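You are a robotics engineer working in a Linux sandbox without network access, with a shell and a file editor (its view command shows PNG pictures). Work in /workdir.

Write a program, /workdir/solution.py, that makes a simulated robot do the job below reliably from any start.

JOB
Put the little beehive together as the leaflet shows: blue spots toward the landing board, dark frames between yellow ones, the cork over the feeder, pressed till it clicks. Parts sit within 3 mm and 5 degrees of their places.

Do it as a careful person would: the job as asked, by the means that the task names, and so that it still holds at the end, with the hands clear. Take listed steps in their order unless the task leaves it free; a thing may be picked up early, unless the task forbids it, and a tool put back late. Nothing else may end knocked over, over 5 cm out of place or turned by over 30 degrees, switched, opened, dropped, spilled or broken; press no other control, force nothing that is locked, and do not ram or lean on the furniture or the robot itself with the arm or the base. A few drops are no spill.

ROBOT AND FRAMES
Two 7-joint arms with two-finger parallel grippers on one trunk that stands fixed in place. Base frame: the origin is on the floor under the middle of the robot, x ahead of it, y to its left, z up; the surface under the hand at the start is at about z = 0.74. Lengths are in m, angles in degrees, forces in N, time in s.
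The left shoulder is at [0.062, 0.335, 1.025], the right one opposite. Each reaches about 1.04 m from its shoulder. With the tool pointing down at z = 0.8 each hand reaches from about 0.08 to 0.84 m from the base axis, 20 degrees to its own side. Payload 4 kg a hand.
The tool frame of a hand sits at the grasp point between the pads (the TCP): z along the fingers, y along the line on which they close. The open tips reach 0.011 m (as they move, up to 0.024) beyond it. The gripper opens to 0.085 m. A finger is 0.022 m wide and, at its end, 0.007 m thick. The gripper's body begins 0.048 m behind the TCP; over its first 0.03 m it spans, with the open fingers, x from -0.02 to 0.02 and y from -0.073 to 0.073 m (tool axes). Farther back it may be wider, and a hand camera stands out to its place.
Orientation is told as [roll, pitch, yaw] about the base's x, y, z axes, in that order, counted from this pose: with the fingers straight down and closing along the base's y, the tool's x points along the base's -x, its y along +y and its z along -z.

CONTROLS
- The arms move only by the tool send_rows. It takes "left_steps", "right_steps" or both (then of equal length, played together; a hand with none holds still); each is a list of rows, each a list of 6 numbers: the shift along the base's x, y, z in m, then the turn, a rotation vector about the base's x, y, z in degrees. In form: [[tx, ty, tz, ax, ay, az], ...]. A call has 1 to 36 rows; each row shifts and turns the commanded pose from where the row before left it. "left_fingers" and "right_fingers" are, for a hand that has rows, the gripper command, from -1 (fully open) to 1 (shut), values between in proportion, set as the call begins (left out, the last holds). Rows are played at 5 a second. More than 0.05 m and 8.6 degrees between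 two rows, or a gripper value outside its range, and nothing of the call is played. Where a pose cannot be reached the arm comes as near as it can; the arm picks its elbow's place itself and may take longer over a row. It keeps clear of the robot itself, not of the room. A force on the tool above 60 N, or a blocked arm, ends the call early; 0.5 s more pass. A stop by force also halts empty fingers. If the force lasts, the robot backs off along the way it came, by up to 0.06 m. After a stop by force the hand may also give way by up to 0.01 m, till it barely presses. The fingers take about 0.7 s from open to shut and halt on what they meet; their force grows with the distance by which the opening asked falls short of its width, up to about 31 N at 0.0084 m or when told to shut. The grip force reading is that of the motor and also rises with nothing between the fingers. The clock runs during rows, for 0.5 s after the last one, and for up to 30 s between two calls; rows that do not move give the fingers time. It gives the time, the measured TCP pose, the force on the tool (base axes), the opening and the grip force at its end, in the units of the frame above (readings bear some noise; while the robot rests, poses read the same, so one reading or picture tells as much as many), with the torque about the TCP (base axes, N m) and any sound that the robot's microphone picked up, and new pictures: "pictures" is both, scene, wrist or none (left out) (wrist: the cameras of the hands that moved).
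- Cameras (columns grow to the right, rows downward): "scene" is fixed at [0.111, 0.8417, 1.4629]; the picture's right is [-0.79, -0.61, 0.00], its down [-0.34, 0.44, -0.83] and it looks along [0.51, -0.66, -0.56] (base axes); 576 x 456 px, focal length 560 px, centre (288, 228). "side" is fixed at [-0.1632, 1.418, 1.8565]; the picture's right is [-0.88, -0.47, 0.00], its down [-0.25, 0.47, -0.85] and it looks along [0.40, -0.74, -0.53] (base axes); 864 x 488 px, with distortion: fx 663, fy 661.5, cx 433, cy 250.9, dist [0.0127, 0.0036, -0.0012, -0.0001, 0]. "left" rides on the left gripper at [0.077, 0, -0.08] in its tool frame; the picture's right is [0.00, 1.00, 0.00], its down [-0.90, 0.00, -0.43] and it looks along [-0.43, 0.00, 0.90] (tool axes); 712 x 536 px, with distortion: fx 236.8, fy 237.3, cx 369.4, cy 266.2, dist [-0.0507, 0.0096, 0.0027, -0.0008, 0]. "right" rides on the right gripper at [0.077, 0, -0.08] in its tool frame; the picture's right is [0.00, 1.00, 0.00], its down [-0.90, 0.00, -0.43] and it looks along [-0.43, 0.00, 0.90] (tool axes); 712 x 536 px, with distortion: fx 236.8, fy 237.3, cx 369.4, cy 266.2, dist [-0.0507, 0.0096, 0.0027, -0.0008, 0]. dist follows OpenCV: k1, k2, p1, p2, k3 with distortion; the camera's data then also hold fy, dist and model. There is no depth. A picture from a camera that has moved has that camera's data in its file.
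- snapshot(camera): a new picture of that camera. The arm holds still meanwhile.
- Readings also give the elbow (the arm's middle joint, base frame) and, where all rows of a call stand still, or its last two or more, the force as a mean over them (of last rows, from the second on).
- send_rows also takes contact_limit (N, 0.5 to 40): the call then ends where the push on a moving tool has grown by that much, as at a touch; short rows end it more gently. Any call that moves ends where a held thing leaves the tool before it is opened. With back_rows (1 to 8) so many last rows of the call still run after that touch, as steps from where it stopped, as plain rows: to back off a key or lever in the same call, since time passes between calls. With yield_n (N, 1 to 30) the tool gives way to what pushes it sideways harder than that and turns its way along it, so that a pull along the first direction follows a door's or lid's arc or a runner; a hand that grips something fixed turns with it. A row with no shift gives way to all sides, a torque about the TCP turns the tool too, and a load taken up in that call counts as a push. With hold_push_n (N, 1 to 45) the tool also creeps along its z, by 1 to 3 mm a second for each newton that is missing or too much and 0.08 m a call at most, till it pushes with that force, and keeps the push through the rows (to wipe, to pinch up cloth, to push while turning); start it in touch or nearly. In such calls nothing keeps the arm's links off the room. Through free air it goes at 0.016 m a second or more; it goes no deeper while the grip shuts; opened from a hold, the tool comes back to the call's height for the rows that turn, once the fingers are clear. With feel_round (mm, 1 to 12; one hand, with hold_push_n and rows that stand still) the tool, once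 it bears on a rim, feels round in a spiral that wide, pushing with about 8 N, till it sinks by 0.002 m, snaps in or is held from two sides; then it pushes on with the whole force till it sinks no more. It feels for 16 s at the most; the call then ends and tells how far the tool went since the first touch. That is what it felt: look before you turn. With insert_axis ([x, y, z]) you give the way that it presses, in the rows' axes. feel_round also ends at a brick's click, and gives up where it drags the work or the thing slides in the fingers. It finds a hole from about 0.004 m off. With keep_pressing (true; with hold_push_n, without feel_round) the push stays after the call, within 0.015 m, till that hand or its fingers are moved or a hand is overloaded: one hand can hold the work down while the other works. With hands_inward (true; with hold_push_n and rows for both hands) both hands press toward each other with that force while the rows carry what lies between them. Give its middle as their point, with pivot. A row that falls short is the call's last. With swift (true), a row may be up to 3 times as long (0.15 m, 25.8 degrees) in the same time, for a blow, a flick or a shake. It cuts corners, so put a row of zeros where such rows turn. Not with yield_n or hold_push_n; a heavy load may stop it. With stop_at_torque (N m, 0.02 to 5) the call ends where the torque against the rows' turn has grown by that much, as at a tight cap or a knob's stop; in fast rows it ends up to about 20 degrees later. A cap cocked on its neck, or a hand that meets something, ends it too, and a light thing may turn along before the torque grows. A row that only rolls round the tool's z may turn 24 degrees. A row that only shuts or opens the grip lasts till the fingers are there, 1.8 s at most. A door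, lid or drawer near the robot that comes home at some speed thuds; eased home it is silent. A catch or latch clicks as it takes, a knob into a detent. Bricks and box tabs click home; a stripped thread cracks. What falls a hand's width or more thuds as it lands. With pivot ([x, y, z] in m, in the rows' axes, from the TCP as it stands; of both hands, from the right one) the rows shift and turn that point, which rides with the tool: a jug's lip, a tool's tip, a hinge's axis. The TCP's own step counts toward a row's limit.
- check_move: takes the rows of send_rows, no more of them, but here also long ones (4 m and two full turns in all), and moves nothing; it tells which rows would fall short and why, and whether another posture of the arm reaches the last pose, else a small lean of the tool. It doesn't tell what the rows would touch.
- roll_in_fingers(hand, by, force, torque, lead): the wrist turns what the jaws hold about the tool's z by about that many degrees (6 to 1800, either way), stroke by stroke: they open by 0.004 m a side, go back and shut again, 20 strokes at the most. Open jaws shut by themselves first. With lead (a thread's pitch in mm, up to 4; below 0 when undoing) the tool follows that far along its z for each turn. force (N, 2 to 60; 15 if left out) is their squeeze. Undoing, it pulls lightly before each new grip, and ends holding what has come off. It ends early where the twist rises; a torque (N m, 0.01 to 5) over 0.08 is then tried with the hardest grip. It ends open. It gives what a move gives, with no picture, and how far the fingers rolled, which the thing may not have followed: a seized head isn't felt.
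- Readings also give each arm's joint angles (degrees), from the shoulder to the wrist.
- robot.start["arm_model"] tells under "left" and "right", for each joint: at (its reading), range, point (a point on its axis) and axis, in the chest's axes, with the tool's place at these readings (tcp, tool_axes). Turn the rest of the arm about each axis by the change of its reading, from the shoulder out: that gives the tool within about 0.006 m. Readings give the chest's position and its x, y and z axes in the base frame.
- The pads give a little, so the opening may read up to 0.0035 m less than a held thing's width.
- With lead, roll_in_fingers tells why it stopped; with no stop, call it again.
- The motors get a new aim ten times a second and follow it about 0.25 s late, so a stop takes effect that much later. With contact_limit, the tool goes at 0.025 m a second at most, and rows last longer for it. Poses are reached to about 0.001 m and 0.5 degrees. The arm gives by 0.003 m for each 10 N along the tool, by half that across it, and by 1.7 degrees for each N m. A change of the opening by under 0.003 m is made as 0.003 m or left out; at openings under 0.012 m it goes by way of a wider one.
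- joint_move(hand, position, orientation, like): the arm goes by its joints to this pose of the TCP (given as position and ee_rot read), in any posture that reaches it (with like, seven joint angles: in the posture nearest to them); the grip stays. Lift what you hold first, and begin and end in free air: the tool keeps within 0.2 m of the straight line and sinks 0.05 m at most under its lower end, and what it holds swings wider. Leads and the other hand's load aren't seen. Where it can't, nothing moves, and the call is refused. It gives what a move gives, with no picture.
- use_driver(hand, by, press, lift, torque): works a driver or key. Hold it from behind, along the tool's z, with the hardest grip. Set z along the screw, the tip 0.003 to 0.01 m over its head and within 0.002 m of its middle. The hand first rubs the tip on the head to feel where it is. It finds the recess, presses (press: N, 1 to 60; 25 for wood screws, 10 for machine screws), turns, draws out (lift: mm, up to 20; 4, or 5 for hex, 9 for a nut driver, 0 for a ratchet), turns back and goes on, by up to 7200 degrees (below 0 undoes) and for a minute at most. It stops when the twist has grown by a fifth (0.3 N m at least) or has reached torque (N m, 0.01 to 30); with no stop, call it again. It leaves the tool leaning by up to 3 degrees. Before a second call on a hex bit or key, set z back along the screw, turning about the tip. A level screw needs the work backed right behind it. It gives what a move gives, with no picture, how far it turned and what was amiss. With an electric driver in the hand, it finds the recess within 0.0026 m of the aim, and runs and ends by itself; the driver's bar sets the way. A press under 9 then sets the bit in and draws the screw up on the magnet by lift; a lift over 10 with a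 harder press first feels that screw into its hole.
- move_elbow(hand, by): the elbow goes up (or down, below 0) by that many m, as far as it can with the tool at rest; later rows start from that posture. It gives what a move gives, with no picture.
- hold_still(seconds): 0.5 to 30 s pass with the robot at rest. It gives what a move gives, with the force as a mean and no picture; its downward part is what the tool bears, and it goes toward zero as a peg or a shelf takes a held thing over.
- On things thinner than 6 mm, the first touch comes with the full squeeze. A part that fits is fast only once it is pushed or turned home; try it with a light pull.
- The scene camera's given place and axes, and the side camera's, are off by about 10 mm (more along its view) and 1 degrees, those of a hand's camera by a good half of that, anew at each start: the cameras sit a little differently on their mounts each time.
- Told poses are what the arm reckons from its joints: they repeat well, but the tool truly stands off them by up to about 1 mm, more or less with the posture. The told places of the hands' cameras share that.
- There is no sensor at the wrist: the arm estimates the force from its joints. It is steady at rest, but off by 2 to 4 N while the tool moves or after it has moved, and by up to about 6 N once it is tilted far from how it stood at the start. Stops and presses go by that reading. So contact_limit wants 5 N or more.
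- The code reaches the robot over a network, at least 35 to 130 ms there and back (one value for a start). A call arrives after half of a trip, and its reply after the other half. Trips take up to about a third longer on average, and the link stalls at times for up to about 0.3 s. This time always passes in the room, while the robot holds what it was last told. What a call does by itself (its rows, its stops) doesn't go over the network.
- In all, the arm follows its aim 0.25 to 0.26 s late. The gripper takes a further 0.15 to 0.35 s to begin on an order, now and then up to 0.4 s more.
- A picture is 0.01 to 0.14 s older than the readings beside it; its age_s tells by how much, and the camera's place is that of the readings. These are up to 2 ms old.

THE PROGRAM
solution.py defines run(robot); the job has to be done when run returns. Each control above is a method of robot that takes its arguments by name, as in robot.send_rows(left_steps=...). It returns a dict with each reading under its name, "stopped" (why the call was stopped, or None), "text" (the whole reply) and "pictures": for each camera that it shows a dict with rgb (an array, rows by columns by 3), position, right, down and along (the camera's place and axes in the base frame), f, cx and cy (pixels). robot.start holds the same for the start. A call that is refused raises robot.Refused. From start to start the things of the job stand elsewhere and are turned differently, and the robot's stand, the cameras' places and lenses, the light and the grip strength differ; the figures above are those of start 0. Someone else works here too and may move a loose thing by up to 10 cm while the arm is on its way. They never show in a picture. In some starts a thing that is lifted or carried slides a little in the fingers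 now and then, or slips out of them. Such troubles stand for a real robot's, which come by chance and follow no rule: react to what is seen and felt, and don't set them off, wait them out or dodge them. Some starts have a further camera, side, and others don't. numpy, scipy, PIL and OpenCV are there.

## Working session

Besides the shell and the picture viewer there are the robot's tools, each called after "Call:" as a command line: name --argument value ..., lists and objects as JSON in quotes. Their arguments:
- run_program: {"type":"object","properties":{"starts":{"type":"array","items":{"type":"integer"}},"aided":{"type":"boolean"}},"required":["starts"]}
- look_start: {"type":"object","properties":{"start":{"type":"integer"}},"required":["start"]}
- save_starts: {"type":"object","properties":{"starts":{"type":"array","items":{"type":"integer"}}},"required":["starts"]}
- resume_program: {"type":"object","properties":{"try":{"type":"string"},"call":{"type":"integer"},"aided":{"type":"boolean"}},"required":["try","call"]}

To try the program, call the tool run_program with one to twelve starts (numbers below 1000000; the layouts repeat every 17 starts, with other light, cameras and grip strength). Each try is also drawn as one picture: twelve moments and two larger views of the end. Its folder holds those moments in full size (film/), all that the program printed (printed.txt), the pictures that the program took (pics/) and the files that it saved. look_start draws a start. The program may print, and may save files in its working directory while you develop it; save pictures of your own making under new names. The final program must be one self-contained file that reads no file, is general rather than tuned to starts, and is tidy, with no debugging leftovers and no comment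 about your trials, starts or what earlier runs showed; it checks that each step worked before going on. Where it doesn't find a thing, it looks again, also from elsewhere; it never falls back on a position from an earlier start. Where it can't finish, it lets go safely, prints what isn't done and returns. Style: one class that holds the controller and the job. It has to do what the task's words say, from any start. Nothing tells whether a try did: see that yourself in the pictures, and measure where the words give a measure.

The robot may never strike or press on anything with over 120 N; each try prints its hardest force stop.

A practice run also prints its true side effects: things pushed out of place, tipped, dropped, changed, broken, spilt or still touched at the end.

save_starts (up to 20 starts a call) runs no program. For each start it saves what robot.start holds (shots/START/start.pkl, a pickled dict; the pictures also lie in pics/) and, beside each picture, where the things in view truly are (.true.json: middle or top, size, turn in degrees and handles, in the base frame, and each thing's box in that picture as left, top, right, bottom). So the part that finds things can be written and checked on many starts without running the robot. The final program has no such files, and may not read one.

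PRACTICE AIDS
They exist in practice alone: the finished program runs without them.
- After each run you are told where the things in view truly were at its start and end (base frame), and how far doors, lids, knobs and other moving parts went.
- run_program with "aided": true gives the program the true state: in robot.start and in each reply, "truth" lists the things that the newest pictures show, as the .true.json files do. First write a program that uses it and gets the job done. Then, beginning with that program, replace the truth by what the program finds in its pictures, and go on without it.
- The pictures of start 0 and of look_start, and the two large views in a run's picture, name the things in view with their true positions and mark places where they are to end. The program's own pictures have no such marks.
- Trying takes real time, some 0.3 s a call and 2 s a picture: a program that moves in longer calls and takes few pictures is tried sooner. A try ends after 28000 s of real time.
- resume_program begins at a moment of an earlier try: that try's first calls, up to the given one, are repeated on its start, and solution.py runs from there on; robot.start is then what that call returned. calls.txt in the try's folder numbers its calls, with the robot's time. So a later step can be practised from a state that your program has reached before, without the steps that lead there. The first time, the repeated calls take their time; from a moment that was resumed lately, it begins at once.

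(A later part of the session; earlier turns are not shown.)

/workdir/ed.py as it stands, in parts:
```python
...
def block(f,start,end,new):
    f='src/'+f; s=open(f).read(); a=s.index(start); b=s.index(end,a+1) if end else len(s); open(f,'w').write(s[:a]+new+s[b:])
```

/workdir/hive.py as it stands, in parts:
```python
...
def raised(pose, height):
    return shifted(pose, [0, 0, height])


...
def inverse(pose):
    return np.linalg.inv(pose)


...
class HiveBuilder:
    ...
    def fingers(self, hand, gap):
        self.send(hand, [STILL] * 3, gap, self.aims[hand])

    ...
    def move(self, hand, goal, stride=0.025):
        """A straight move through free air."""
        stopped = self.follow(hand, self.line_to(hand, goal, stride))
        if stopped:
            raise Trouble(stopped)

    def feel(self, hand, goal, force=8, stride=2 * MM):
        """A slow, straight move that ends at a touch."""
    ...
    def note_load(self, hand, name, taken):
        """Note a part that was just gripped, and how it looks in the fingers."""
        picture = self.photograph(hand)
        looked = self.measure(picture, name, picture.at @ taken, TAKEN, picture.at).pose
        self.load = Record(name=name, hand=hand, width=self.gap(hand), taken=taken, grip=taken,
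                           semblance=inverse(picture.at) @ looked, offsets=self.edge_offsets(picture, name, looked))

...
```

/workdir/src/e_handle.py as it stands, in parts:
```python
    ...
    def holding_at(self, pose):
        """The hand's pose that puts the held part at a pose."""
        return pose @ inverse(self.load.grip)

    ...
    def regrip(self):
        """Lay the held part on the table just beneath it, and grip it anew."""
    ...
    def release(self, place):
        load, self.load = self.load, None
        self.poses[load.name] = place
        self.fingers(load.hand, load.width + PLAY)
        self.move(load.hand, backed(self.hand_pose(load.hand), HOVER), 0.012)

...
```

```bash
cd /workdir && cat src/b_vision.py
```

```text
def tints(rgb):
    """log(red / green), log(blue / green) and log(brightness) of each pixel."""
    red, green, blue = np.log(cv2.GaussianBlur(rgb.astype(np.float32), (0, 0), 0.7) + 4).transpose(2, 0, 1)
    return np.dstack([red - green, blue - green, green])


def shape_of(name):
    return SHAPES[name.rstrip(' 12')]


def nearest_turn(name, pose, other):
    """Of the poses in which a part looks the same, the one nearest to another."""
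    turns = (0, 180) if name == 'body' else shape_of(name).turns
    return min((pose @ pose_of(yaw=turn) for turn in turns), key=lambda turned: apart(turned, other)[1])


def spread(*values):
    """Three lengths in mm and three angles in degrees, as m and radians."""
    return np.r_[np.array(values[:3]) * MM, np.radians(values[3:])]


def doubt_of(moves, slack, starts=1, askew=False):
    """How far a part may be off: the moves that are tried through, and what is left to the fit.

    starts: how many of the best moves are followed up.
    askew: whether it may lie any way up.
    """
    return Record(moves=spread(*moves), slack=spread(*slack), starts=starts, askew=askew)


RESTING = doubt_of((7, 7, 0, 0, 0, 4), (5, 5, 0.3, 0.05, 0.05, 3), 3)
SOUGHT = doubt_of((13, 13, 0, 0, 0, 5), (5, 5, 0.3, 0.05, 0.05, 3))
UNSURE = doubt_of((14, 14, 8, 0, 0, 5), (8, 8, 6, 1.5, 1.5, 4))
SEATED = doubt_of((6, 6, 5, 0, 0, 3), (5, 5, 4, 1.5, 1.5, 3), 4)
TAKEN = doubt_of((1, 1, 2, 0, 0, 0), (1, 1, 2, 0.3, 0.3, 0.3))
SLID = doubt_of((0, 0, 10, 0, 0, 0), (0.3, 0.2, 3, 0.1, 0.1, 0.1), 4)
SWUNG = doubt_of((0, 0, 10, 0, 12, 0), (0.7, 0.2, 3, 0.2, 1.5, 0.2), 12)
FALLEN = doubt_of((0,) * 6, (5, 5, 5, 6, 6, 6), askew=True)

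LOOSE_PARTS = ('floor', 'roof', 'slide', 'body', 'cover', 'cork')
INSERTS = ('feeder', 'excluder', 'honey frame 1', 'honey frame 2', 'brood frame 1', 'brood frame 2')
SMALL_PARTS = ('cork', *INSERTS)
HIDING_PARTS = ('body', 'cover', 'roof')
RAIL_HEIGHT = 76 * MM
BLUE_SPOTS = np.array([(-105, 0, 48), (-72, 64, 48), (-72, -64, 48)]) * MM

# Views over each hand's half of the table: x, y outward from the middle, z, pitch and turn of the wrist.
SURVEY_VIEWS = ((0.48, 0.30, 1.00, -15, -100), (0.52, 0.12, 1.00, 20, -100), (0.54, 0.22, 1.05, 15, 0),
                (0.48, 0.12, 0.98, -15, 100), (0.52, 0.32, 1.00, 20, 100))
SURVEY_OFFSETS = ((0, 0, 0), (-0.05, 0, -0.03), (0, -0.05, -0.02), (0, 0.05, 0), (-0.03, 0, 0.02))

# The leaflet: each part, what it goes on or into, its place there, and from where it comes in (mm).
STEPS = [Record(name=name, base=base, place=pose_of(*np.array(place) * MM), entry=np.array(entry) * MM)
         for name, base, place, entry in (
             ('slide', 'floor', (0, 0, 5), (0, -134, 2.5)),
             ('body', 'floor', (0, 0, 27), (0, 0, 14)),
             ('feeder', 'body', (72, 0, 74), (0, 0, 104)),
             ('excluder', 'body', (44.5, 0, 74), (0, 0, 104)),
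             ('honey frame 1', 'body', (-74, 0, 74), (0, 0, 106)),
             ('honey frame 2', 'body', (22, 0, 74), (0, 0, 106)),
             ('brood frame 1', 'body', (-42, 0, 74), (0, 0, 106)),
             ('brood frame 2', 'body', (-10, 0, 74), (0, 0, 106)),
             ('cover', 'body', (0, 0, 97), (0, 0, 14)),
             ('cork', 'cover', (72, 0, 6.3), (0, 0, 18)),
             ('roof', 'cover', (0, 0, -2), (0, 0, 42)))]
LEANS = (0, -14, 14, -27, 27, -40, 40)
BERTH = 12 * MM
HOVER = 35 * MM
PLAY = 7 * MM
MOST_TROUBLES = 12
MOST_LOOKS = 10
# Where a part that catches on its way down is tried next.
SIDESTEPS = [pose_of(x * MM, y * MM) for x, y in (
    (0, 1.2), (0, -1.2), (1.5, 0), (-1.5, 0), (0, 2.4), (0, -2.4), (2, 1.5), (-2, -1.5), (2, -1.5), (-2, 1.5),
    (0, 3.6), (0, -3.6), (3.5, 0), (-3.5, 0))]


@cache
def grips_of(name):
    """The ways to hold an upright part, each with the hand's pose in the part's frame."""
    model, grips = shape_of(name), []
    for (x, y, tip, yaw, width, opening, cost), flip, lean in product(model.holds, (0, 180), LEANS):
        at = pose_of(x * MM, y * MM, (tip + 11 * abs(np.sin(np.radians(lean)))) * MM, 0, lean, yaw + flip)
        at = backed(at, tip_depth(width * MM))
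        if not inside(carry(at, hand_shell(width * MM + PLAY)), model.boxes, 0.5 * MM).any():
            grips.append(Record(at=at, width=width * MM, opening=opening * MM, cost=cost + (lean / 22) ** 2))
    return grips


def lean_cost(pose):
    return (tilt(pose) / 33) ** 2


def spare_grips(name, pose, table):
    """The ways to hold a part that lies askew: across one or two of its blocks, from any side that is up."""
    model, grips = shape_of(name), []
    skin, sides = shell(model.boxes, 2 * MM), np.array([-1, 1])
    spans = [(box, across) for box in model.boxes for across in range(3)]
    if name in INSERTS:
        spans.append((np.array([*model.boxes[2, :2], (model.boxes[2, 2, 0], model.boxes[0, 2, 1])]), 2))
    for (box, across), angle in product(spans, range(0, 360, 15)):
        width = np.ptp(box[across])
        opening, gripper = min(width + 14 * MM, FULL_OPENING), hand_boxes(width + 4 * MM)[:-3]
        frame = pose_of(*box.mean(1)) @ (pose_of(yaw=90), np.eye(4), pose_of(roll=90))[across] @ pose_of(pitch=angle)
        if not 3 * MM < width < FULL_OPENING - 6 * MM or tilt(pose @ frame) > 62:
            continue
        x, y, z = carry(inverse(frame), skin).T
        touched = inside(skin, box[None], 1e-6)[:, 0] & (y > width / 2 - 1e-6)
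        under_fingers = (abs(y) > width / 2 + MM) & (abs(y) < width / 2 + 40 * MM)
        for along in np.linspace(x[touched].min(), x[touched].max(), 13):
            between_pads = abs(x - along) < 11 * MM
            top = z[touched & between_pads].max()
            corners = carry(pose @ frame, grid(along + sides * 11 * MM, sides * (opening / 2 + 7.5 * MM), [0]))
            lowest = max(z[between_pads & under_fingers].max(initial=-1) + MM,
                         (table + 0.7 * MM - corners[:, 2].min()) / (pose @ frame)[2, 2])
            for tip in {max(lowest, top - depth * MM) for depth in (8, 14, 25)}:
                area = (touched & between_pads & (z > tip)).sum()
                at = frame @ pose_of(along, 0, tip + tip_depth(width))
                if area >= 10 and not inside(carry(inverse(at), skin[::5]), gripper, 0.5 * MM).any():
                    cost = 40 / area + np.linalg.norm(at[:3, 3] - model.middle) / 0.05
                    grips += [Record(at=at @ pose_of(yaw=flip), width=width, cost=cost, opening=opening)
                              for flip in (0, 180)]
    return grips


class Trouble(Exception):
    """A step went wrong. If a part is named, it is no longer known how that lies."""

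    def __init__(self, message, part=None):
        super().__init__(message)
        self.part = part


class Impasse(Exception):
    """The job cannot be finished."""


class HiveBuilder:
    """The controller and the job."""

    def __init__(self, robot):
        self.robot = robot
        self.mishaps = (Trouble, robot.Refused, ValueError, LookupError, cv2.error)
        self.reading = robot.start
        self.table = TABLE_HEIGHT
        self.bare_table = np.ones(MAP_SIZE, bool)
        self.poses = {}
        self.hive = ['floor']
        self.load = None
        self.strays = []
        self.rumours = {}
        self.random = np.random.default_rng(0)
        self.heard = ''
        self.rack_places = []
        self.aims = {hand: self.hand_pose(hand) for hand in HANDS}
        self.mounts, self.table_tints = {}, {}
        for hand in HANDS:
            lens = robot.start['pictures'][hand]
            eye = pose_of(*lens['position'])
            eye[:3, :3] = Rotation.from_matrix(np.array([lens['right'], lens['down'], lens['along']]).T).as_matrix()
            self.mounts[hand] = inverse(self.hand_pose(hand)) @ eye
            self.table_tints[hand] = self.table_tint(self.picture_from(hand, lens))

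    # Pictures

    def picture_from(self, hand, lens):
        at = self.hand_pose(hand)
        return Record(hand=hand, at=at, eye=at @ self.mounts[hand], gap=self.gap(hand), lens=lens, colours={},
                      image=cv2.GaussianBlur(lens['rgb'].astype(np.float32), (0, 0), 0.6), tints=tints(lens['rgb']))

    def photograph(self, hand):
        return self.picture_from(hand, self.robot.snapshot(camera=hand)['pictures'][hand])

    def in_view(self, picture, points, poses):
        """Which points are in the picture, with neither the gripper nor one of the given parts in front?"""
        seen = project(picture, points)[1]
        screens = [(picture.at, hand_boxes(picture.gap)[:-3] + [-2 * MM, 2 * MM])]
        for pose, boxes in screens + [(pose, shape_of(name).boxes) for name, pose in poses.items()]:
            back = inverse(pose)
            seen[seen] = ~hidden(carry(back, points[seen]), carry(back, picture.eye[:3, 3]), boxes)
        return seen

    def table_tint(self, picture):
        """The commonest colour on the table in front of the robot."""
        points = grid(np.arange(0.35, 0.85, 0.005), np.arange(-0.4, 0.5, 0.005), [self.table])
        pixels = project(picture, points[self.in_view(picture, points, {})])[0]
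        found = sample(picture.tints, pixels[None])[0]
        found = found[(found[:, 2] > np.percentile(found[:, 2], 25)) & (found[:, 0] < 0.1)]
        tries = found[::max(1, len(found) // 300)]
        alike = (abs(found[None] - tries[:, None]) < [0.03, 0.04, 0.25]).all(-1)
        return np.median(found[alike[alike.sum(1).argmax()]], axis=0)

    def likeness(self, picture, colour):
        """From 0 to 1, how well each pixel fits a colour."""
        if colour not in picture.colours:
            middle, tolerance = COLOURS[colour]
            off = (((picture.tints - self.table_tints[picture.hand] - middle) / tolerance) ** 2).sum(-1)
            picture.colours[colour] = (1 / (1 + (off / 1.6) ** 3)).astype(np.float32)
        return picture.colours[colour]

    def colour_match(self, picture, name, pose):
        model = shape_of(name)
        points = carry(pose, model.spots)
        seen = self.in_view(picture, points, {**self.poses, name: pose})
        if not seen.any():
            return 0.0
        pixels = np.round(project(picture, points[seen])[0]).astype(int)
        fits = [self.likeness(picture, colour)[v, u] for colour, (u, v) in zip(model.colours[seen], pixels)]
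        return np.average(fits, weights=model.weights[seen])

    def colour_guesses(self, picture, name, around, radii):
        """The likeliest upright poses of a part in a region, by the colours of its top faces."""
        model, cell = shape_of(name), 3.5 * MM
        yaws = np.arange(0, 360 // len(model.turns), 5)
        spots = np.r_[model.spots, model.rim]
        colours = [*model.colours] + [model.colours[0]] * len(model.rim)
        weights = np.r_[model.weights, [-0.4 / len(model.rim)] * len(model.rim)].astype(np.float32)
        border = int(np.hypot(*spots[:, :2].T).max() / cell) + 2
        xs, ys = (middle + cell * np.arange(-int(radius / cell) - border, int(radius / cell) + border + 1)
                  for middle, radius in zip(around, radii))
        covered = np.zeros(picture.image.shape[:2], np.uint8)
        screens = [(picture.at, box) for box in hand_boxes(picture.gap)[:-3]]
        if name == 'cork':
            screens += [(self.poses[other], box) for other in set(self.poses) - {name} for box in shape_of(other).boxes]
        for pose, box in screens:
            pixels, within = project(picture, carry(pose, shell(box[None], 0.01)))
            if within.any():
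                cv2.fillConvexPoly(covered, cv2.convexHull(pixels[within].astype(np.int32)), 1)
        layers = {}
        for height, colour in set(zip(spots[:, 2], colours)):
            pixels, within = project(picture, grid(xs, ys, [around[2] + height]))
            layer = sample(np.where(covered, np.float32(0.3), self.likeness(picture, colour)),
                           pixels.reshape(len(xs), len(ys), 2))
            layers[height, colour] = np.where(within.reshape(layer.shape), layer, np.float32(0.3))
        rows, columns = len(xs) - 2 * border, len(ys) - 2 * border
        scores = np.zeros((len(yaws), rows, columns), np.float32)
        for score, yaw in zip(scores, yaws):
            corners = np.round(carry(pose_of(yaw=yaw), spots)[:, :2] / cell).astype(int) + border
            for (i, j), height, colour, weight in zip(corners, spots[:, 2], colours, weights):
                score += weight * layers[height, colour][i:i + rows, j:j + columns]
        guesses = []
        while len(guesses) < 4 and scores.max() > 0.3:
            k, i, j = np.unravel_index(scores.argmax(), scores.shape)
            guesses.append(pose_of(xs[i + border], ys[j + border], around[2], yaw=yaws[k]))
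            similar = abs(wrapped((yaws - yaws[k]) * len(model.turns))) <= 15 * len(model.turns)
            scores[similar, max(i - 3, 0):i + 4, max(j - 3, 0):j + 4] = 0
        return guesses

    # Edges

    def edge_profiles(self, picture, name, pose, pivot, doubt, reach):
        """The picture's contrast across those edges of a part that can be seen, up to reach pixels to each side."""
        edges = shape_of(name).all_edges if doubt.askew else shape_of(name).edges
        points = carry(pose, edges.points)
        seen = self.in_view(picture, points, {**self.poses, name: pose})
        if seen.sum() < 8:
            return None
        points = points[seen]
        pixels = project(picture, points)[0]
        slopes = np.stack([project(picture, points + step)[0] - pixels for step in np.eye(3) * 1e-4], -1) / 1e-4
        along = np.einsum('nij,nj->ni', slopes, edges.tangents[seen] @ pose[:3, :3].T)
        along /= np.linalg.norm(along, axis=1, keepdims=True)
        across = np.c_[along[:, 1], -along[:, 0]]
        slopes = np.einsum('ni,nij->nj', across, slopes)
        levers = np.c_[slopes @ pivot[:3, :3], np.cross(points - pivot[:3, 3], slopes) @ pivot[:3, :3]]
        offsets = np.arange(-2 * reach - 3, 2 * reach + 4) / 2
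        line = pixels[:, None] + offsets[:, None] * across[:, None]
        strip = sum(sample(picture.image, line + side * along[:, None]) for side in (-1.5, -0.5, 0.5, 1.5)) / 4
        contrast = np.linalg.norm(strip[:, 2:] - strip[:, :-2], axis=2) / np.exp(self.table_tints[picture.hand][2])
        peaks = (contrast[:, 1:-1] >= contrast[:, :-2]) & (contrast[:, 1:-1] > contrast[:, 2:])
        return Record(seen=seen, lengthwise=edges.lengthwise[seen], pixels=pixels, levers=levers, contrast=contrast,
                      offsets=offsets[2:-2], strength=peaks * np.clip(contrast[:, 1:-1] / 0.15 - 0.15, 0, 1))

    def vote(self, picture, name, pose, pivot, doubt):
        """The steps, within a doubt, after which most edges of a part meet edges of the picture."""
        probe = self.edge_profiles(picture, name, pose, pivot, doubt, 1)
        if probe is None:
            return []
        effect = probe.levers * doubt.moves
        sizes = np.percentile(abs(effect), 75, axis=0)
        counts = np.minimum(np.ceil(sizes / 1.2), 9).astype(int)
        tries = grid(*(np.arange(-count, count + 1) / max(count, 1) for count in counts))
        reach = int(min(abs(effect).sum(1).max(), 60)) + 1
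        strength = self.edge_profiles(picture, name, pose, pivot, doubt, reach).strength
        blur = max(1.2, 1.1 * (sizes / np.maximum(counts, 1)).max())
        support = cv2.GaussianBlur(strength, (2 * int(3 * blur) + 1, 1), blur) * np.sqrt(2 * np.pi) * blur
        thinned = np.arange(0, len(effect), 1 + len(effect) // 200)
        shifts = (tries @ effect[thinned].T).astype(np.float32)
        columns = np.clip((2 * (shifts + reach) + 1.5).astype(int), 0, support.shape[1] - 1)
        scores = np.minimum(support, 1)[thinned, columns].mean(1) - 0.01 * (tries ** 2).sum(1)
        steps = []
        for _ in range(doubt.starts):
            steps.append(tries[scores.argmax()] * doubt.moves)
            scores[((shifts - shifts[scores.argmax()]) ** 2).mean(1) < blur ** 2] = -1
        return steps

    def edge_matches(self, picture, name, pose, pivot, doubt, reach):
        """The nearest edge of the picture for each edge point: how far off it is, and whether there is one."""
        edges = self.edge_profiles(picture, name, pose, pivot, doubt, reach)
        if edges is not None:
            score = edges.strength * np.exp(-(edges.offsets / reach) ** 2)
            best = score.argmax(1)
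            before, peak, after = (edges.contrast[np.arange(len(score)), best + k] for k in range(3))
            edges.errors = edges.offsets[best] + 0.25 * (before - after) / np.minimum(before - 2 * peak + after, -1e-6)
            edges.found = score.max(1) > 0.02
        return edges

    def refine(self, pictures, name, start, pivot, doubt):
        """Fit a part's edges to the nearest ones of some pictures, and grade from 0 to 1 how well they meet."""
        total, pose = np.zeros(6), start
        for reach in (3, 2, 2):
            views = [self.edge_matches(picture, name, pose, pivot, doubt, reach) for picture in pictures]
            if not any(views):
                return Record(pose=start, grade=0.0, seen=0.0, met=0.0)
            seen, lengthwise, found, errors, levers = (np.concatenate([getattr(view, key) for view in views if view])
                                                       for key in ('seen', 'lengthwise', 'found', 'errors', 'levers'))
            step = np.zeros(6)
            for _ in range(4):
                weights = found / (1 + ((errors - levers @ step) / (0.25 * reach)) ** 2)
                knowledge = levers.T @ (levers * weights[:, None]) + np.diag(doubt.slack ** -2)
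                step = np.linalg.solve(knowledge, levers.T @ (weights * errors) - total / doubt.slack ** 2)
            total += step
            pose = nudged(start, pivot, total)
        met = found & (abs(errors - levers @ step) < np.maximum(0.8, 0.5 * MM * np.linalg.norm(levers[:, :3], axis=1)))
        weakest = min(met[group].mean() if group.sum() >= 3 else 0 for group in (lengthwise, ~lengthwise))
        return Record(pose=pose, grade=(weakest + met.mean()) / 2, seen=seen.mean(), met=met.mean(),
                      covariance=inverse(knowledge))

    def measure(self, picture, name, guess, doubt, pivot=None):
        """The best fit of a part near a guess. The doubt is told in the frame of the pivot, or else of the part."""
        pivot = guess if pivot is None else pivot
        steps = [np.zeros(6)] + self.vote(picture, name, guess, pivot, doubt)
        fits = [self.refine([picture], name, nudged(guess, pivot, step), pivot, doubt) for step in steps]
        return max(fits, key=lambda fit: fit.grade - np.dot(apart(fit.pose, guess), (0.01 / MM, 0.015)) / 2)

    def compare(self, pictures, name, guess, doubt):
        """The fit of a part near a guess that suits all the pictures best."""
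        starts = [guess] + [self.measure(picture, name, guess, doubt).pose for picture in pictures]
        return max((self.refine(pictures, name, start, start, doubt) for start in starts), key=lambda fit: fit.grade)

    def search(self, picture, name, around, radii, doubt):
        """Measurements of a part at its likeliest places in a region, the best first."""
        guesses = self.colour_guesses(picture, name, around, radii)
        fits = [self.measure(picture, name, guess, doubt) for guess in guesses]
        for fit in fits:
            fit.grade *= min(1, self.colour_match(picture, name, fit.pose) / 0.6)
        twins = [pose for other, pose in self.poses.items() if other != name and shape_of(other) is shape_of(name)]
        found = []
        for fit in sorted(fits, key=lambda fit: -fit.grade * fit.seen ** 0.3):
            if fit.grade > 0.6 and fit.seen > 0.35 and all(apart(fit.pose, twin)[0] > 0.02 for twin in twins):
                found.append(fit)
                twins.append(fit.pose)
        return found

    # The survey

    def survey_pictures(self, hand, offset):
        """Take pictures of a hand's half of the table from several sides."""
        side = 1 if hand == 'left' else -1
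        pictures = []
        for x, y, z, pitch, twist in SURVEY_VIEWS:
            heading = np.degrees(np.arctan2(side * y - SHOULDERS[hand][1], x - SHOULDERS[hand][0]))
            self.go(hand, shifted(pose_of(x, side * y, z, 0, pitch, heading + 180 + twist), offset), FULL_OPENING)
            pictures.append(self.photograph(hand))
        return pictures

    def agree(self, name, fits, height):
        """Set a part's pose to that of its measurements which the others bear out best, if any do."""
        def support(fit):
            offs = [apart(fit.pose, nearest_turn(name, other.pose, fit.pose)) for other in fits]
            return [(other.grade - 0.6) * other.seen / (1 + distance / (4 * MM) + angle / 3)
                    for other, (distance, angle) in zip(fits, offs) if distance < 0.03 and angle < 8]

        fits = [fit for fit in fits if fit.grade > 0.6 and fit.seen > 0.35]
        best = max(fits, key=lambda fit: sum(support(fit)), default=None)
        if best and len(support(best)) >= 2:
            self.poses[name] = level(best.pose, height)

    def find(self, pictures, names, around, radii, doubt):
        for name in names:
            if name not in self.poses:
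                fits = [fit for picture in pictures for fit in self.search(picture, name, around, radii, doubt)[:2]]
                self.agree(name, fits, around[2])

    def calibrate(self, pictures):
        """Find how the cameras truly sit on the hands, from parts seen from several sides."""
        names = [name for name in self.poses if name != 'cork' and name not in INSERTS]
        sightings = []
        for picture in pictures:
            for number, name in enumerate(names):
                fit = self.measure(picture, name, self.poses[name], UNSURE)
                if fit.grade > 0.7 and fit.seen > 0.4:
                    covariance = fit.covariance + np.diag(spread(0.3, 0.3, 0.3, 0.08, 0.08, 0.08) ** 2)
                    sightings.append((picture, number, inverse(picture.eye) @ fit.pose,
                                      inverse(np.linalg.cholesky(covariance))))

        def unpack(values):
            mounts = {hand: self.mounts[hand] @ nudge(values[6 * k:6 * k + 6]) for k, hand in enumerate(HANDS)}
            steps = values[13:].reshape(-1, 3)
            return mounts, [self.poses[name] @ nudge([x, y, values[12], 0, 0, turn])
                            for name, (x, y, turn) in zip(names, steps)]

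        def misfit(values):
            mounts, poses = unpack(values)
            errors = [weight @ step_of(inverse(poses[number]) @ picture.at @ mounts[picture.hand] @ seen)
                      for picture, number, seen, weight in sightings]
            table_error = (self.table + values[12] - TABLE_HEIGHT) / (0.3 * MM)
            return np.r_[np.ravel(errors), values[:12] / np.tile(spread(10, 10, 10, 1, 1, 1), 2), table_error]

        values = least_squares(misfit, np.zeros(13 + 3 * len(names)), loss='soft_l1', x_scale=MM).x
        values = least_squares(misfit, values, loss='cauchy', f_scale=1.5, x_scale=MM).x
        self.mounts, poses = unpack(values)
        self.poses.update(zip(names, poses))
        self.table += values[12]
        for picture in pictures:
            picture.eye = picture.at @ self.mounts[picture.hand]

    def blue_end(self, picture, pose):
        """Above 0 where a picture shows the body's blue spots at the front of this pose, below 0 at its back."""
        evidence = 0
        for sign, turned in ((1, pose), (-1, pose @ pose_of(yaw=180))):
            points = carry(turned, BLUE_SPOTS)
            seen = self.in_view(picture, points, {**self.poses, 'body': turned})
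            pixels = project(picture, points)[0]
            tall = np.linalg.norm(project(picture, points + [0, 0, 0.012])[0] - pixels, axis=1) > 2.5
            found = sample(picture.tints, pixels[None])[0] - self.table_tints[picture.hand]
            evidence += sign * np.clip(3 * (found[:, 1] - found[:, 0]), -1, 1)[seen & tall].sum()
        return evidence

    def map_table(self, pictures):
        """Mark the table top: where it was seen bare or a part stands on it, and the gaps between on the near side."""
        points, votes = map_points(self.table), np.zeros(MAP_SIZE)
        for picture in pictures:
            pixels, within = project(picture, points)
            alike = sample(self.likeness(picture, 'table'), pixels.reshape(*MAP_SIZE, 2))
            votes += within.reshape(MAP_SIZE) & (alike > 0.6)
        known = ((votes >= 2) | (self.part_heights(self.poses) > 0)).astype(np.uint8)
        for operation, size in ((cv2.MORPH_OPEN, 3), (cv2.MORPH_CLOSE, 21)):
            known = cv2.morphologyEx(known, operation, np.ones((size, size), np.uint8))
        patches = cv2.connectedComponents(known)[1]
        known = (patches == patches[cells(self.poses['floor'][:3, 3])]).astype(np.uint8)
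        cv2.fillConvexPoly(known[:NEAR_ROWS], cv2.convexHull(cv2.findNonZero(known)), 1)
        self.bare_table = binary_fill_holes(known)

    def study(self, pictures):
        """Find the parts and calibrate the cameras. Returns the names of what is missing."""
        middle, radii = np.array([0.58, 0.05, self.table]), (0.34, 0.7)
        self.find(pictures, LOOSE_PARTS[:-1], middle, radii, UNSURE)
        if 'floor' not in self.poses:
            return ['floor']
        self.calibrate(pictures)
        self.calibrate(pictures)
        middle[2] = self.table
        self.find(pictures, ['feeder'], middle + [0, 0, RAIL_HEIGHT], radii, SOUGHT)
        if 'feeder' in self.poses:
            self.find(pictures, INSERTS, self.poses['feeder'][:3, 3], (0.22, 0.22), SOUGHT)
        if 'rack' not in self.poses and all(name in self.poses for name in INSERTS):
            rack = self.poses['feeder'] @ pose_of(z=-RAIL_HEIGHT)
            rack[:2, 3] = np.mean([self.poses[name][:2, 3] for name in INSERTS], axis=0)
            self.rack_places = [self.poses[name] for name in INSERTS]
            self.agree('rack', [self.measure(picture, 'rack', rack, RESTING) for picture in pictures], self.table)
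        self.find(pictures, LOOSE_PARTS, middle, radii, SOUGHT)
        if 'body' in self.poses:
            evidence = sum(self.blue_end(picture, self.poses['body']) for picture in pictures)
            self.poses['body'] = self.poses['body'] @ pose_of(yaw=180 * (evidence < 0))
            if abs(evidence) < 1.5:
                del self.poses['body']
        self.map_table(pictures)
        return [name for name in ('rack',) + LOOSE_PARTS + INSERTS if name not in self.poses]

    def survey(self):
        for hand in HANDS:
            self.park(hand, afresh=True)
        for offset in SURVEY_OFFSETS:
            missing = self.study(self.survey_pictures('right', offset) + self.survey_pictures('left', offset))
            if not missing:
                return
        raise Trouble('not found: ' + ', '.join(missing))
```

```bash
cd /workdir && cat devrun.py sol_res.py res.json sol_inj.py inj.json solution.py lg.sh sm.sh; ls runs | tail -22
```

```text
import pickle,time,traceback
from hive import *
import warnings; warnings.filterwarnings("ignore",message="Gimbal")
import hive
from dev import tposes,NM
np.set_printoptions(precision=4,suppress=True,linewidth=220)
def nums(p): n=numbers_of(p); return '[%.1f %.1f %.1f | %.1f %.1f %.1f]'%(*(n[:3]*1e3),*n[3:])
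def log(*a):
    with open('log.txt','a') as f: print(*a,file=f)
class Dev(HiveBuilder):
    npic=0; truth=None
    def photograph(s,hand):
        r=s.robot.snapshot(camera=hand); p=s.picture_from(hand,r['pictures'][hand])
        s.npic+=1
        if r.get('truth'): s.truth=tposes(r['truth']); s.raw=r['truth']
        pickle.dump(dict(hand=hand,lens=p.lens,reading={k:v for k,v in s.reading.items() if k not in('pictures','truth','arm_model')},truth=r.get('truth'),
             state={k:getattr(s,k) for k in('poses','mounts','table','table_tints','hive','load','strays')}),open('p%03d.pkl'%s.npic,'wb'))
        log('PIC',s.npic,hand,nums(p.at),'t',s.reading['t'])
        return p
    def send(s,hand,rows,gap=None,aim=None,**o):
        try: return super().send(hand,rows,gap,aim,**o)
        finally:
            r=s.reading; snd=r.get('heard')
            log('  send',hand[0],len(rows),gap,o or '',nums(s.hand_pose(hand)),'F',r[hand+'_force'],'g',r[hand+'_finger_gap'],'J',np.round(r[hand+'_joint angles']).astype(int).tolist(),(r['stopped'] or '')[:90],snd or '')
    def terr(s,name,pose):
        if not s.truth: return ''
        c=[t for k,t in s.truth.items() if k.rstrip(' 12')==name.rstrip(' 12')]
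        if not c: return ''
        t=nearest_turn(name,min(c,key=lambda t:apart(t,pose)[0]),pose)
        return 'err '+nums(inverse(t)@pose)
    def sight(s,picture,name): s.lastfit=super().sight(picture,name); return s.lastfit
    def look(s,hand,name):
        old=dict(s.poses); f=super().look(hand,name)
        log('  look',name,f,'g %.2f s %.2f'%(s.lastfit.grade,s.lastfit.seen),'chg',nums(inverse(old[name])@s.poses[name]),s.terr(name,s.poses[name]))
        if s.load: n=s.load.name; log('  held',n,'chg',nums(inverse(old[n])@s.poses[n]),s.terr(n,s.poses[n]))
        for k in old:
            if k!=name and not(s.load and s.load.name==k) and not(k in s.hive and name in s.hive) and apart(old[k],s.poses[k])[0]>.006: log('  MOVED',k,nums(old[k]),nums(s.poses[k]),s.terr(k,s.poses[k]))
        return f
    def compare(s,*a): s.cmp=super().compare(*a); return s.cmp
    def sits(s,pics,step,allowed):
        r=super().sits(pics,step,allowed); s.note(step.name+' '+str(r),s.cmp,*s.misfit(step,s.poses[step.name] if r else s.cmp.pose),allowed); return r
    def fallen_fits(s,pics,name,g):
        r=super().fallen_fits(pics,name,g)
        if len(g)==2: s.note_fit(name,r[0])
        return r
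    def note(s,name,fit,d,a,allowed): log('  CHECK',name,'g %.2f s %.2f off %.1f %.1f allowed %.0f'%(fit.grade,fit.seen,d*1e3,a,allowed*1e3),s.terr(name.rsplit(' ',1)[0],fit.pose))
    def note_fit(s,name,fit):
        c=carry(fit.pose,shape_of(name).middle); ts=[t for t in (s.raw if s.truth else []) if NM.get(t['name'])==name.rstrip(' 12')]
        t=min(ts,key=lambda t:np.linalg.norm(t['centre']-c)) if ts else None
        log('  FOUND',name,'met %.2f s %.2f'%(fit.met,fit.seen),nums(fit.pose),'tilt %.0f'%tilt(fit.pose),t and 'true tilt %d err %s'%(t['tilt'],((c-t['centre'])*1e3).round(1)))
    def mark(s,tag):
        log('=== %s  (call %d)'%(tag,s.robot.n))
        pickle.dump({k:v for k,v in s.__dict__.items() if k not in('robot','mishaps')},open('state%03d.pkl'%s.robot.n,'wb'))
    def guarded(s,f,*a):
        try: return f(*a)
        except Exception as e: log('!!! TROUBLE',repr(e)[:150]); raise
    def install(s,step): s.mark('INSTALL '+step.name); s.guarded(super().install,step)
    def settle(s):
        if s.strays: s.mark('SETTLE %s'%s.strays)
        s.guarded(super().settle)
    def set_upright(s,name): s.mark('UPRIGHT '+name); super().set_upright(name)
    def draw_out(s,name): r=super().draw_out(name); log('== draw_out',name,r,nums(s.poses[name])); return r
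    def regrip(s): log('== regrip'); super().regrip()
    def put_back(s): s.mark('PUT BACK'); s.guarded(super().put_back)
    def put_down(s,place): log('== put_down',nums(place)); super().put_down(place)
    nring=0; cap=40
    def ring(s,*a):
        s.nring+=1
        if s.nring>s.cap: raise KeyboardInterrupt('cap')
        log('  RING first',s.npic+1,*a); return super().ring(*a)
    def lift(s,name,hand,grip):
        log('== lift',name,hand,'cost %.1f w %.0f'%(grip.cost,grip.width*1e3),nums(grip.at),'lean %.0f'%tilt(s.poses[name]@grip.at)); super().lift(name,hand,grip)
    def best_site(s):
        r=super().best_site(); log('SITE',nums(r.pose),r.stays,r.blockers); return r
    def lower(s,place): h=super().lower(place); log('  LOWER high %.1f'%(h*1e3)); return h
    drops={}
    def travel(s,hand,goal,gap=None):
        if s.load and s.load.name in s.drops and not s.strays and apart(goal,s.hand_pose(hand))[0]>.12:
            share=s.drops.pop(s.load.name); way=s.route(hand,goal,0)
            poses=[p for o,t in zip(way,way[1:]) if (o!=t).any() for p in between(o,t,.025)]
            d=np.cumsum([apart(a,c)[0] for a,c in zip([s.hand_pose(hand)]+poses,poses)]); k=int(np.searchsorted(d,share*d[-1]))
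            s.follow(hand,poses[:k+1]); load=s.load; s.load=None; log('### INJECTED DROP',load.name,share)
            s.follow(hand,poses[k+1:k+4] or poses[-1:],load.width+.004); s.poses[load.name]=s.hand_pose(hand)@load.grip
            raise Trouble('injected',load.name)
        super().travel(hand,goal,gap)
    def study(s,pics):
        m=super().study(pics); log('missing',m,'table',s.table)
        pickle.dump({k:getattr(s,k) for k in('poses','mounts','table','bare_table','rack_places')},open('world.pkl','wb')); return m

class Counted:
    def __init__(s,robot,start=None,n=0): s.r=robot; s.n=n; s.start=start or robot.start; s.Refused=robot.Refused
    def __getattr__(s,k):
        f=getattr(s.r,k)
        def call(**a): s.n+=1; return f(**a)
        return call
def fresh(robot):
    pickle.dump(robot.start,open('start.pkl','wb')); return Dev(Counted(robot))
def resumed(robot,run,call):
    start=pickle.load(open(f'/workdir/runs/{run}/start.pkl','rb')); pickle.dump(start,open('start.pkl','wb'))
    b=Dev(Counted(robot,start,call)); b.__dict__.update(pickle.load(open(f'/workdir/runs/{run}/state{call:03d}.pkl','rb'))); return b
import sys; sys.path.insert(0,'/workdir')
from devrun import *
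import json
def run(robot):
    try:
        c=json.load(open('/workdir/res.json'))
        b=resumed(robot,c['run'],c['call']); b.drops=c.get('drops',{}); Dev.survey=lambda s:None
        if c.get('until'): Dev.steps_left=lambda s:[] if c['until'] in s.hive else HiveBuilder.steps_left(s)
        b.assemble()
    except BaseException: log(traceback.format_exc())
{"run":"033_start54","call":426}
import sys; sys.path.insert(0,'/workdir')
from devrun import *
import json
def run(robot):
    try:
        b=fresh(robot)
        plans=json.load(open('/workdir/inj.json'))
        k=int(open('/workdir/inj_count').read()); open('/workdir/inj_count','w').write(str(k+1))
        b.drops=dict(plans[k%len(plans)]); log('DROPS',b.drops)
        b.assemble()
    except BaseException: log(traceback.format_exc())
[{"cork":0.5,"cover":0.5,"roof":0.4},
 {"honey frame 2":0.95,"excluder":0.15,"slide":0.5},
 {"brood frame 2":0.08,"feeder":0.9,"body":0.5},
 {"brood frame 1":0.85,"cork":0.95,"cover":0.9}]
import sys; sys.path.insert(0,'/workdir')
from devrun import *
def run(robot):
    try:
        b=resumed(robot,'036_start60',94); name='excluder'
        b.reading=robot.hold_still(seconds=.5); b.aims={h:b.hand_pose(h) for h in HANDS}
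        p=b.photograph('left'); b.relocate('body',b.truth['body']); log([t for t in b.raw if 'excl' in t['name']])
        g=pose_of(0,0,-.0377,yaw=90)
        b.note_load('left',name,g); b.poses[name]=b.hand_pose('left')@g; b.strays=[name]
        b.attempt(STEPS[3])
    except BaseException: log(traceback.format_exc())
#!/bin/sh
grep -v "  send\|^PIC" /workdir/runs/$1/log.txt | grep -v "^  File\|^    " | cut -c1-${2:-150}
#!/bin/sh
# short account of the troubles in some runs
for d in /workdir/runs/$1*; do echo "#### $(basename $d)"; grep "DROPS\|###\|TROUBLE\|FOUND\|draw_out\|regrip\|put_down\|MOVED\|Error\|^missing \['" $d/log.txt | sed 's/!!! TROUBLE Trouble//' | cut -c1-${2:-125} | uniq | head -${3:-30}; grep "not done" $d/printed.txt; done
030_start50
031_start49
032_start48
033_start52
033_start53
033_start54
033_start55
034_start54
035_start56
035_start57
035_start58
035_start59
035_start60
035_start61
036_start60
037_start60
038_start60
039_start60
040_start60
041_start60
042_start60
043_start60
```

```bash
cd /workdir && cp -r src src_bak6 && cat ed.py && python - <<'E'
from ed import *
block('src/e_handle.py','    def regrip(self):','    def release(self, place):','''    def regrip(self, rest):
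        """Stand the held part at a pose, and grip it anew."""
        load = self.load
        self.move(load.hand, self.holding_at(raised(rest, 8 * MM)), 0.012)
        self.feel(load.hand, self.holding_at(raised(rest, -8 * MM)), 5, 1.5 * MM)
        self.load = None
        self.fingers(load.hand, load.width + PLAY)
        self.move(load.hand, rest @ inverse(load.taken))
        self.load, load.grip = load, load.taken
        self.fingers(load.hand, 0)
        self.note_load(load.hand, load.name, load.taken)
        self.move(load.hand, self.holding_at(raised(rest, 8 * MM)))

''')
E
sed -n '/def regrip/,/def put_down/p' src/e_handle.py; grep -n "" runs/035_start60/calls.txt | sed -n '85,100p' | cut -c1-160; ls runs/036_start60 | head -50; ./lg.sh 036_start60 | tail -30
```

```text
def sub(f,a,b,n=1):
    f='src/'+f if not f.startswith(('/','dev','t_')) else f
    s=open(f).read(); assert s.count(a)==n,(f,a,s.count(a)); open(f,'w').write(s.replace(a,b))
def block(f,start,end,new):
    f='src/'+f; s=open(f).read(); a=s.index(start); b=s.index(end,a+1) if end else len(s); open(f,'w').write(s[:a]+new+s[b:])
    def regrip(self):
        """Lay the held part on the table just beneath it, and grip it anew."""
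        load = self.load
        at = level(self.poses[load.name], self.table) @ inverse(load.taken)
        self.feel(load.hand, raised(self.hand_pose(load.hand), -0.016), 5, 1.5 * MM)
        self.load = None
        self.fingers(load.hand, load.width + PLAY)
        self.move(load.hand, at)
        self.load, load.grip = load, load.taken
        self.fingers(load.hand, 0)
        self.note_load(load.hand, load.name, load.taken)

    def release(self, place):
        load, self.load = self.load, None
        self.poses[load.name] = place
        self.fingers(load.hand, load.width + PLAY)
        self.move(load.hand, backed(self.hand_pose(load.hand), HOVER), 0.012)

    def put_down(self, place):
85:85 216.8 s send_rows
86:86 220.3 s send_rows
87:87 220.4 s snapshot
88:88 221.8 s send_rows
89:89 221.9 s snapshot
90:90 223.4 s send_rows
91:91 223.5 s snapshot
92:92 224.5 s send_rows
93:93 224.7 s snapshot
94:94 225.7 s send_rows
95:95 225.8 s snapshot
96:96 226.8 s send_rows
97:97 227.0 s snapshot
98:98 228.0 s send_rows
99:99 228.2 s snapshot
100:100 229.2 s send_rows
calls.txt
film
film.png
log.txt
p001.pkl
p002.pkl
p003.pkl
p004.pkl
p005.pkl
p006.pkl
p007.pkl
p008.pkl
p009.pkl
p010.pkl
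p011.pkl
p012.pkl
p013.pkl
p014.pkl
p015.pkl
p016.pkl
p017.pkl
p018.pkl
p019.pkl
p020.pkl
p021.pkl
p022.pkl
p023.pkl
p024.pkl
p025.pkl
p026.pkl
p027.pkl
p028.pkl
p029.pkl
p030.pkl
p031.pkl
p032.pkl
p033.pkl
p034.pkl
p035.pkl
p036.pkl
p037.pkl
p038.pkl
p039.pkl
p040.pkl
p041.pkl
p042.pkl
p043.pkl
p044.pkl
p045.pkl
p046.pkl
  CHECK honey frame 1 True g 0.75 s 0.92 off 1.2 0.2 allowed 4 err [-0.6 1.5 0.7 | 0.6 -0.6 -0.2]
  CHECK honey frame 2 True g 0.70 s 0.94 off 0.7 0.0 allowed 4 err [-0.0 1.0 -0.0 | -0.4 -0.2 -0.4]
  CHECK brood frame 1 True g 0.73 s 0.91 off 0.6 0.1 allowed 4 err [-0.7 1.7 0.8 | -0.4 -0.5 -0.3]
=== INSTALL cover  (call 190)
  look cover True g 0.85 s 0.70 chg [-0.3 -1.4 0.0 | 0.0 0.0 -0.1] err [-0.1 -2.0 -0.2 | 0.0 0.0 0.4]
== lift cover left cost 0.0 w 16 [0.0 0.0 40.0 | 0.0 0.0 180.0] lean 0
  look body True g 0.94 s 0.96 chg [-0.7 -0.1 0.0 | 0.0 0.0 -0.0] err [0.1 -1.5 -0.2 | 0.0 0.0 -0.4]
  held cover chg [0.0 -0.0 -0.0 | -0.0 0.0 -0.0] err [0.2 -1.2 0.9 | -0.4 0.3 -0.4]
  look body False g 0.00 s 0.00 chg [0.0 0.0 0.0 | 0.0 0.0 0.0] err [0.1 -1.5 -0.2 | 0.0 0.0 -0.4]
  held cover chg [0.1 0.2 -5.1 | 0.1 -0.0 0.1] err [0.1 -0.7 1.3 | 0.2 -0.1 -0.3]
  LOWER high 1.1
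  CHECK cover True g 0.92 s 0.94 off 0.1 0.0 allowed 4 err [0.0 -1.6 0.0 | -0.4 -0.0 -0.4]
=== INSTALL cork  (call 209)
  look cork True g 0.79 s 0.75 chg [-1.5 0.4 0.0 | 0.0 0.0 -0.0] err [-1.9 0.7 -0.2 | 0.0 0.0 5.0]
== lift cork left cost 0.4 w 30 [0.0 5.6 36.2 | 0.0 14.0 90.0] lean 14
  look cover True g 0.93 s 0.96 chg [-0.2 -0.2 0.0 | 0.0 0.0 0.0] err [-0.2 -1.7 -0.2 | 0.0 0.0 -0.4]
  held cork chg [0.0 0.0 0.0 | 0.0 0.0 0.0] err [-0.9 -0.4 0.4 | 0.2 -0.2 5.6]
  look cover True g 0.94 s 0.29 chg [-0.0 0.0 0.0 | 0.0 0.0 0.0] err [-0.2 -1.7 -0.2 | 0.0 0.0 -0.4]
  held cork chg [0.0 -0.0 0.0 | -0.0 0.0 0.0] err [-1.1 -1.4 -0.1 | -0.1 -0.1 5.6]
  LOWER high 1.3
  CHECK cork True g 0.90 s 0.55 off 0.9 0.0 allowed 3 err [-0.7 -0.8 -2.2 | -0.5 -1.0 5.6]
=== INSTALL roof  (call 232)
  look roof True g 0.66 s 0.69 chg [-0.5 -1.4 0.0 | 0.0 0.0 -0.0] err [-2.1 0.4 -0.2 | 0.0 0.0 0.6]
== lift roof left cost 0.0 w 18 [0.0 0.0 84.9 | 0.0 0.0 180.0] lean 0
  look cover True g 0.90 s 0.88 chg [0.1 0.1 0.0 | 0.0 0.0 -0.1] err [0.1 -1.0 -0.2 | 0.0 0.0 -0.4]
  held roof chg [0.0 0.0 0.0 | 0.0 0.0 -0.0] err [-1.0 1.2 1.2 | 0.1 0.0 0.4]
  look cover False g 0.00 s 0.00 chg [0.0 -0.0 0.0 | 0.0 0.0 -0.0] err [0.1 -1.0 -0.2 | 0.0 0.0 -0.4]
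  held roof chg [-0.0 -0.0 0.0 | 0.0 0.0 0.0] err [-1.0 0.6 1.6 | -0.2 -0.1 -0.2]
  LOWER high 0.5
  CHECK roof True g 0.83 s 0.83 off 1.0 0.2 allowed 4 err [-0.0 1.0 -0.6 | 0.8 -0.3 -0.2]Traceback (most recent call last):
  File "<stdin>", line 2, in <module>
  File "/workdir/ed.py", line 5, in block
    f='src/'+f; s=open(f).read(); a=s.index(start); b=s.index(end,a+1) if end else len(s); open(f,'w').write(s[:a]+new+s[b:])
                  ~~~~^^^
FileNotFoundError: [Errno 2] No such file or directory: 'src/src/e_handle.py'
```

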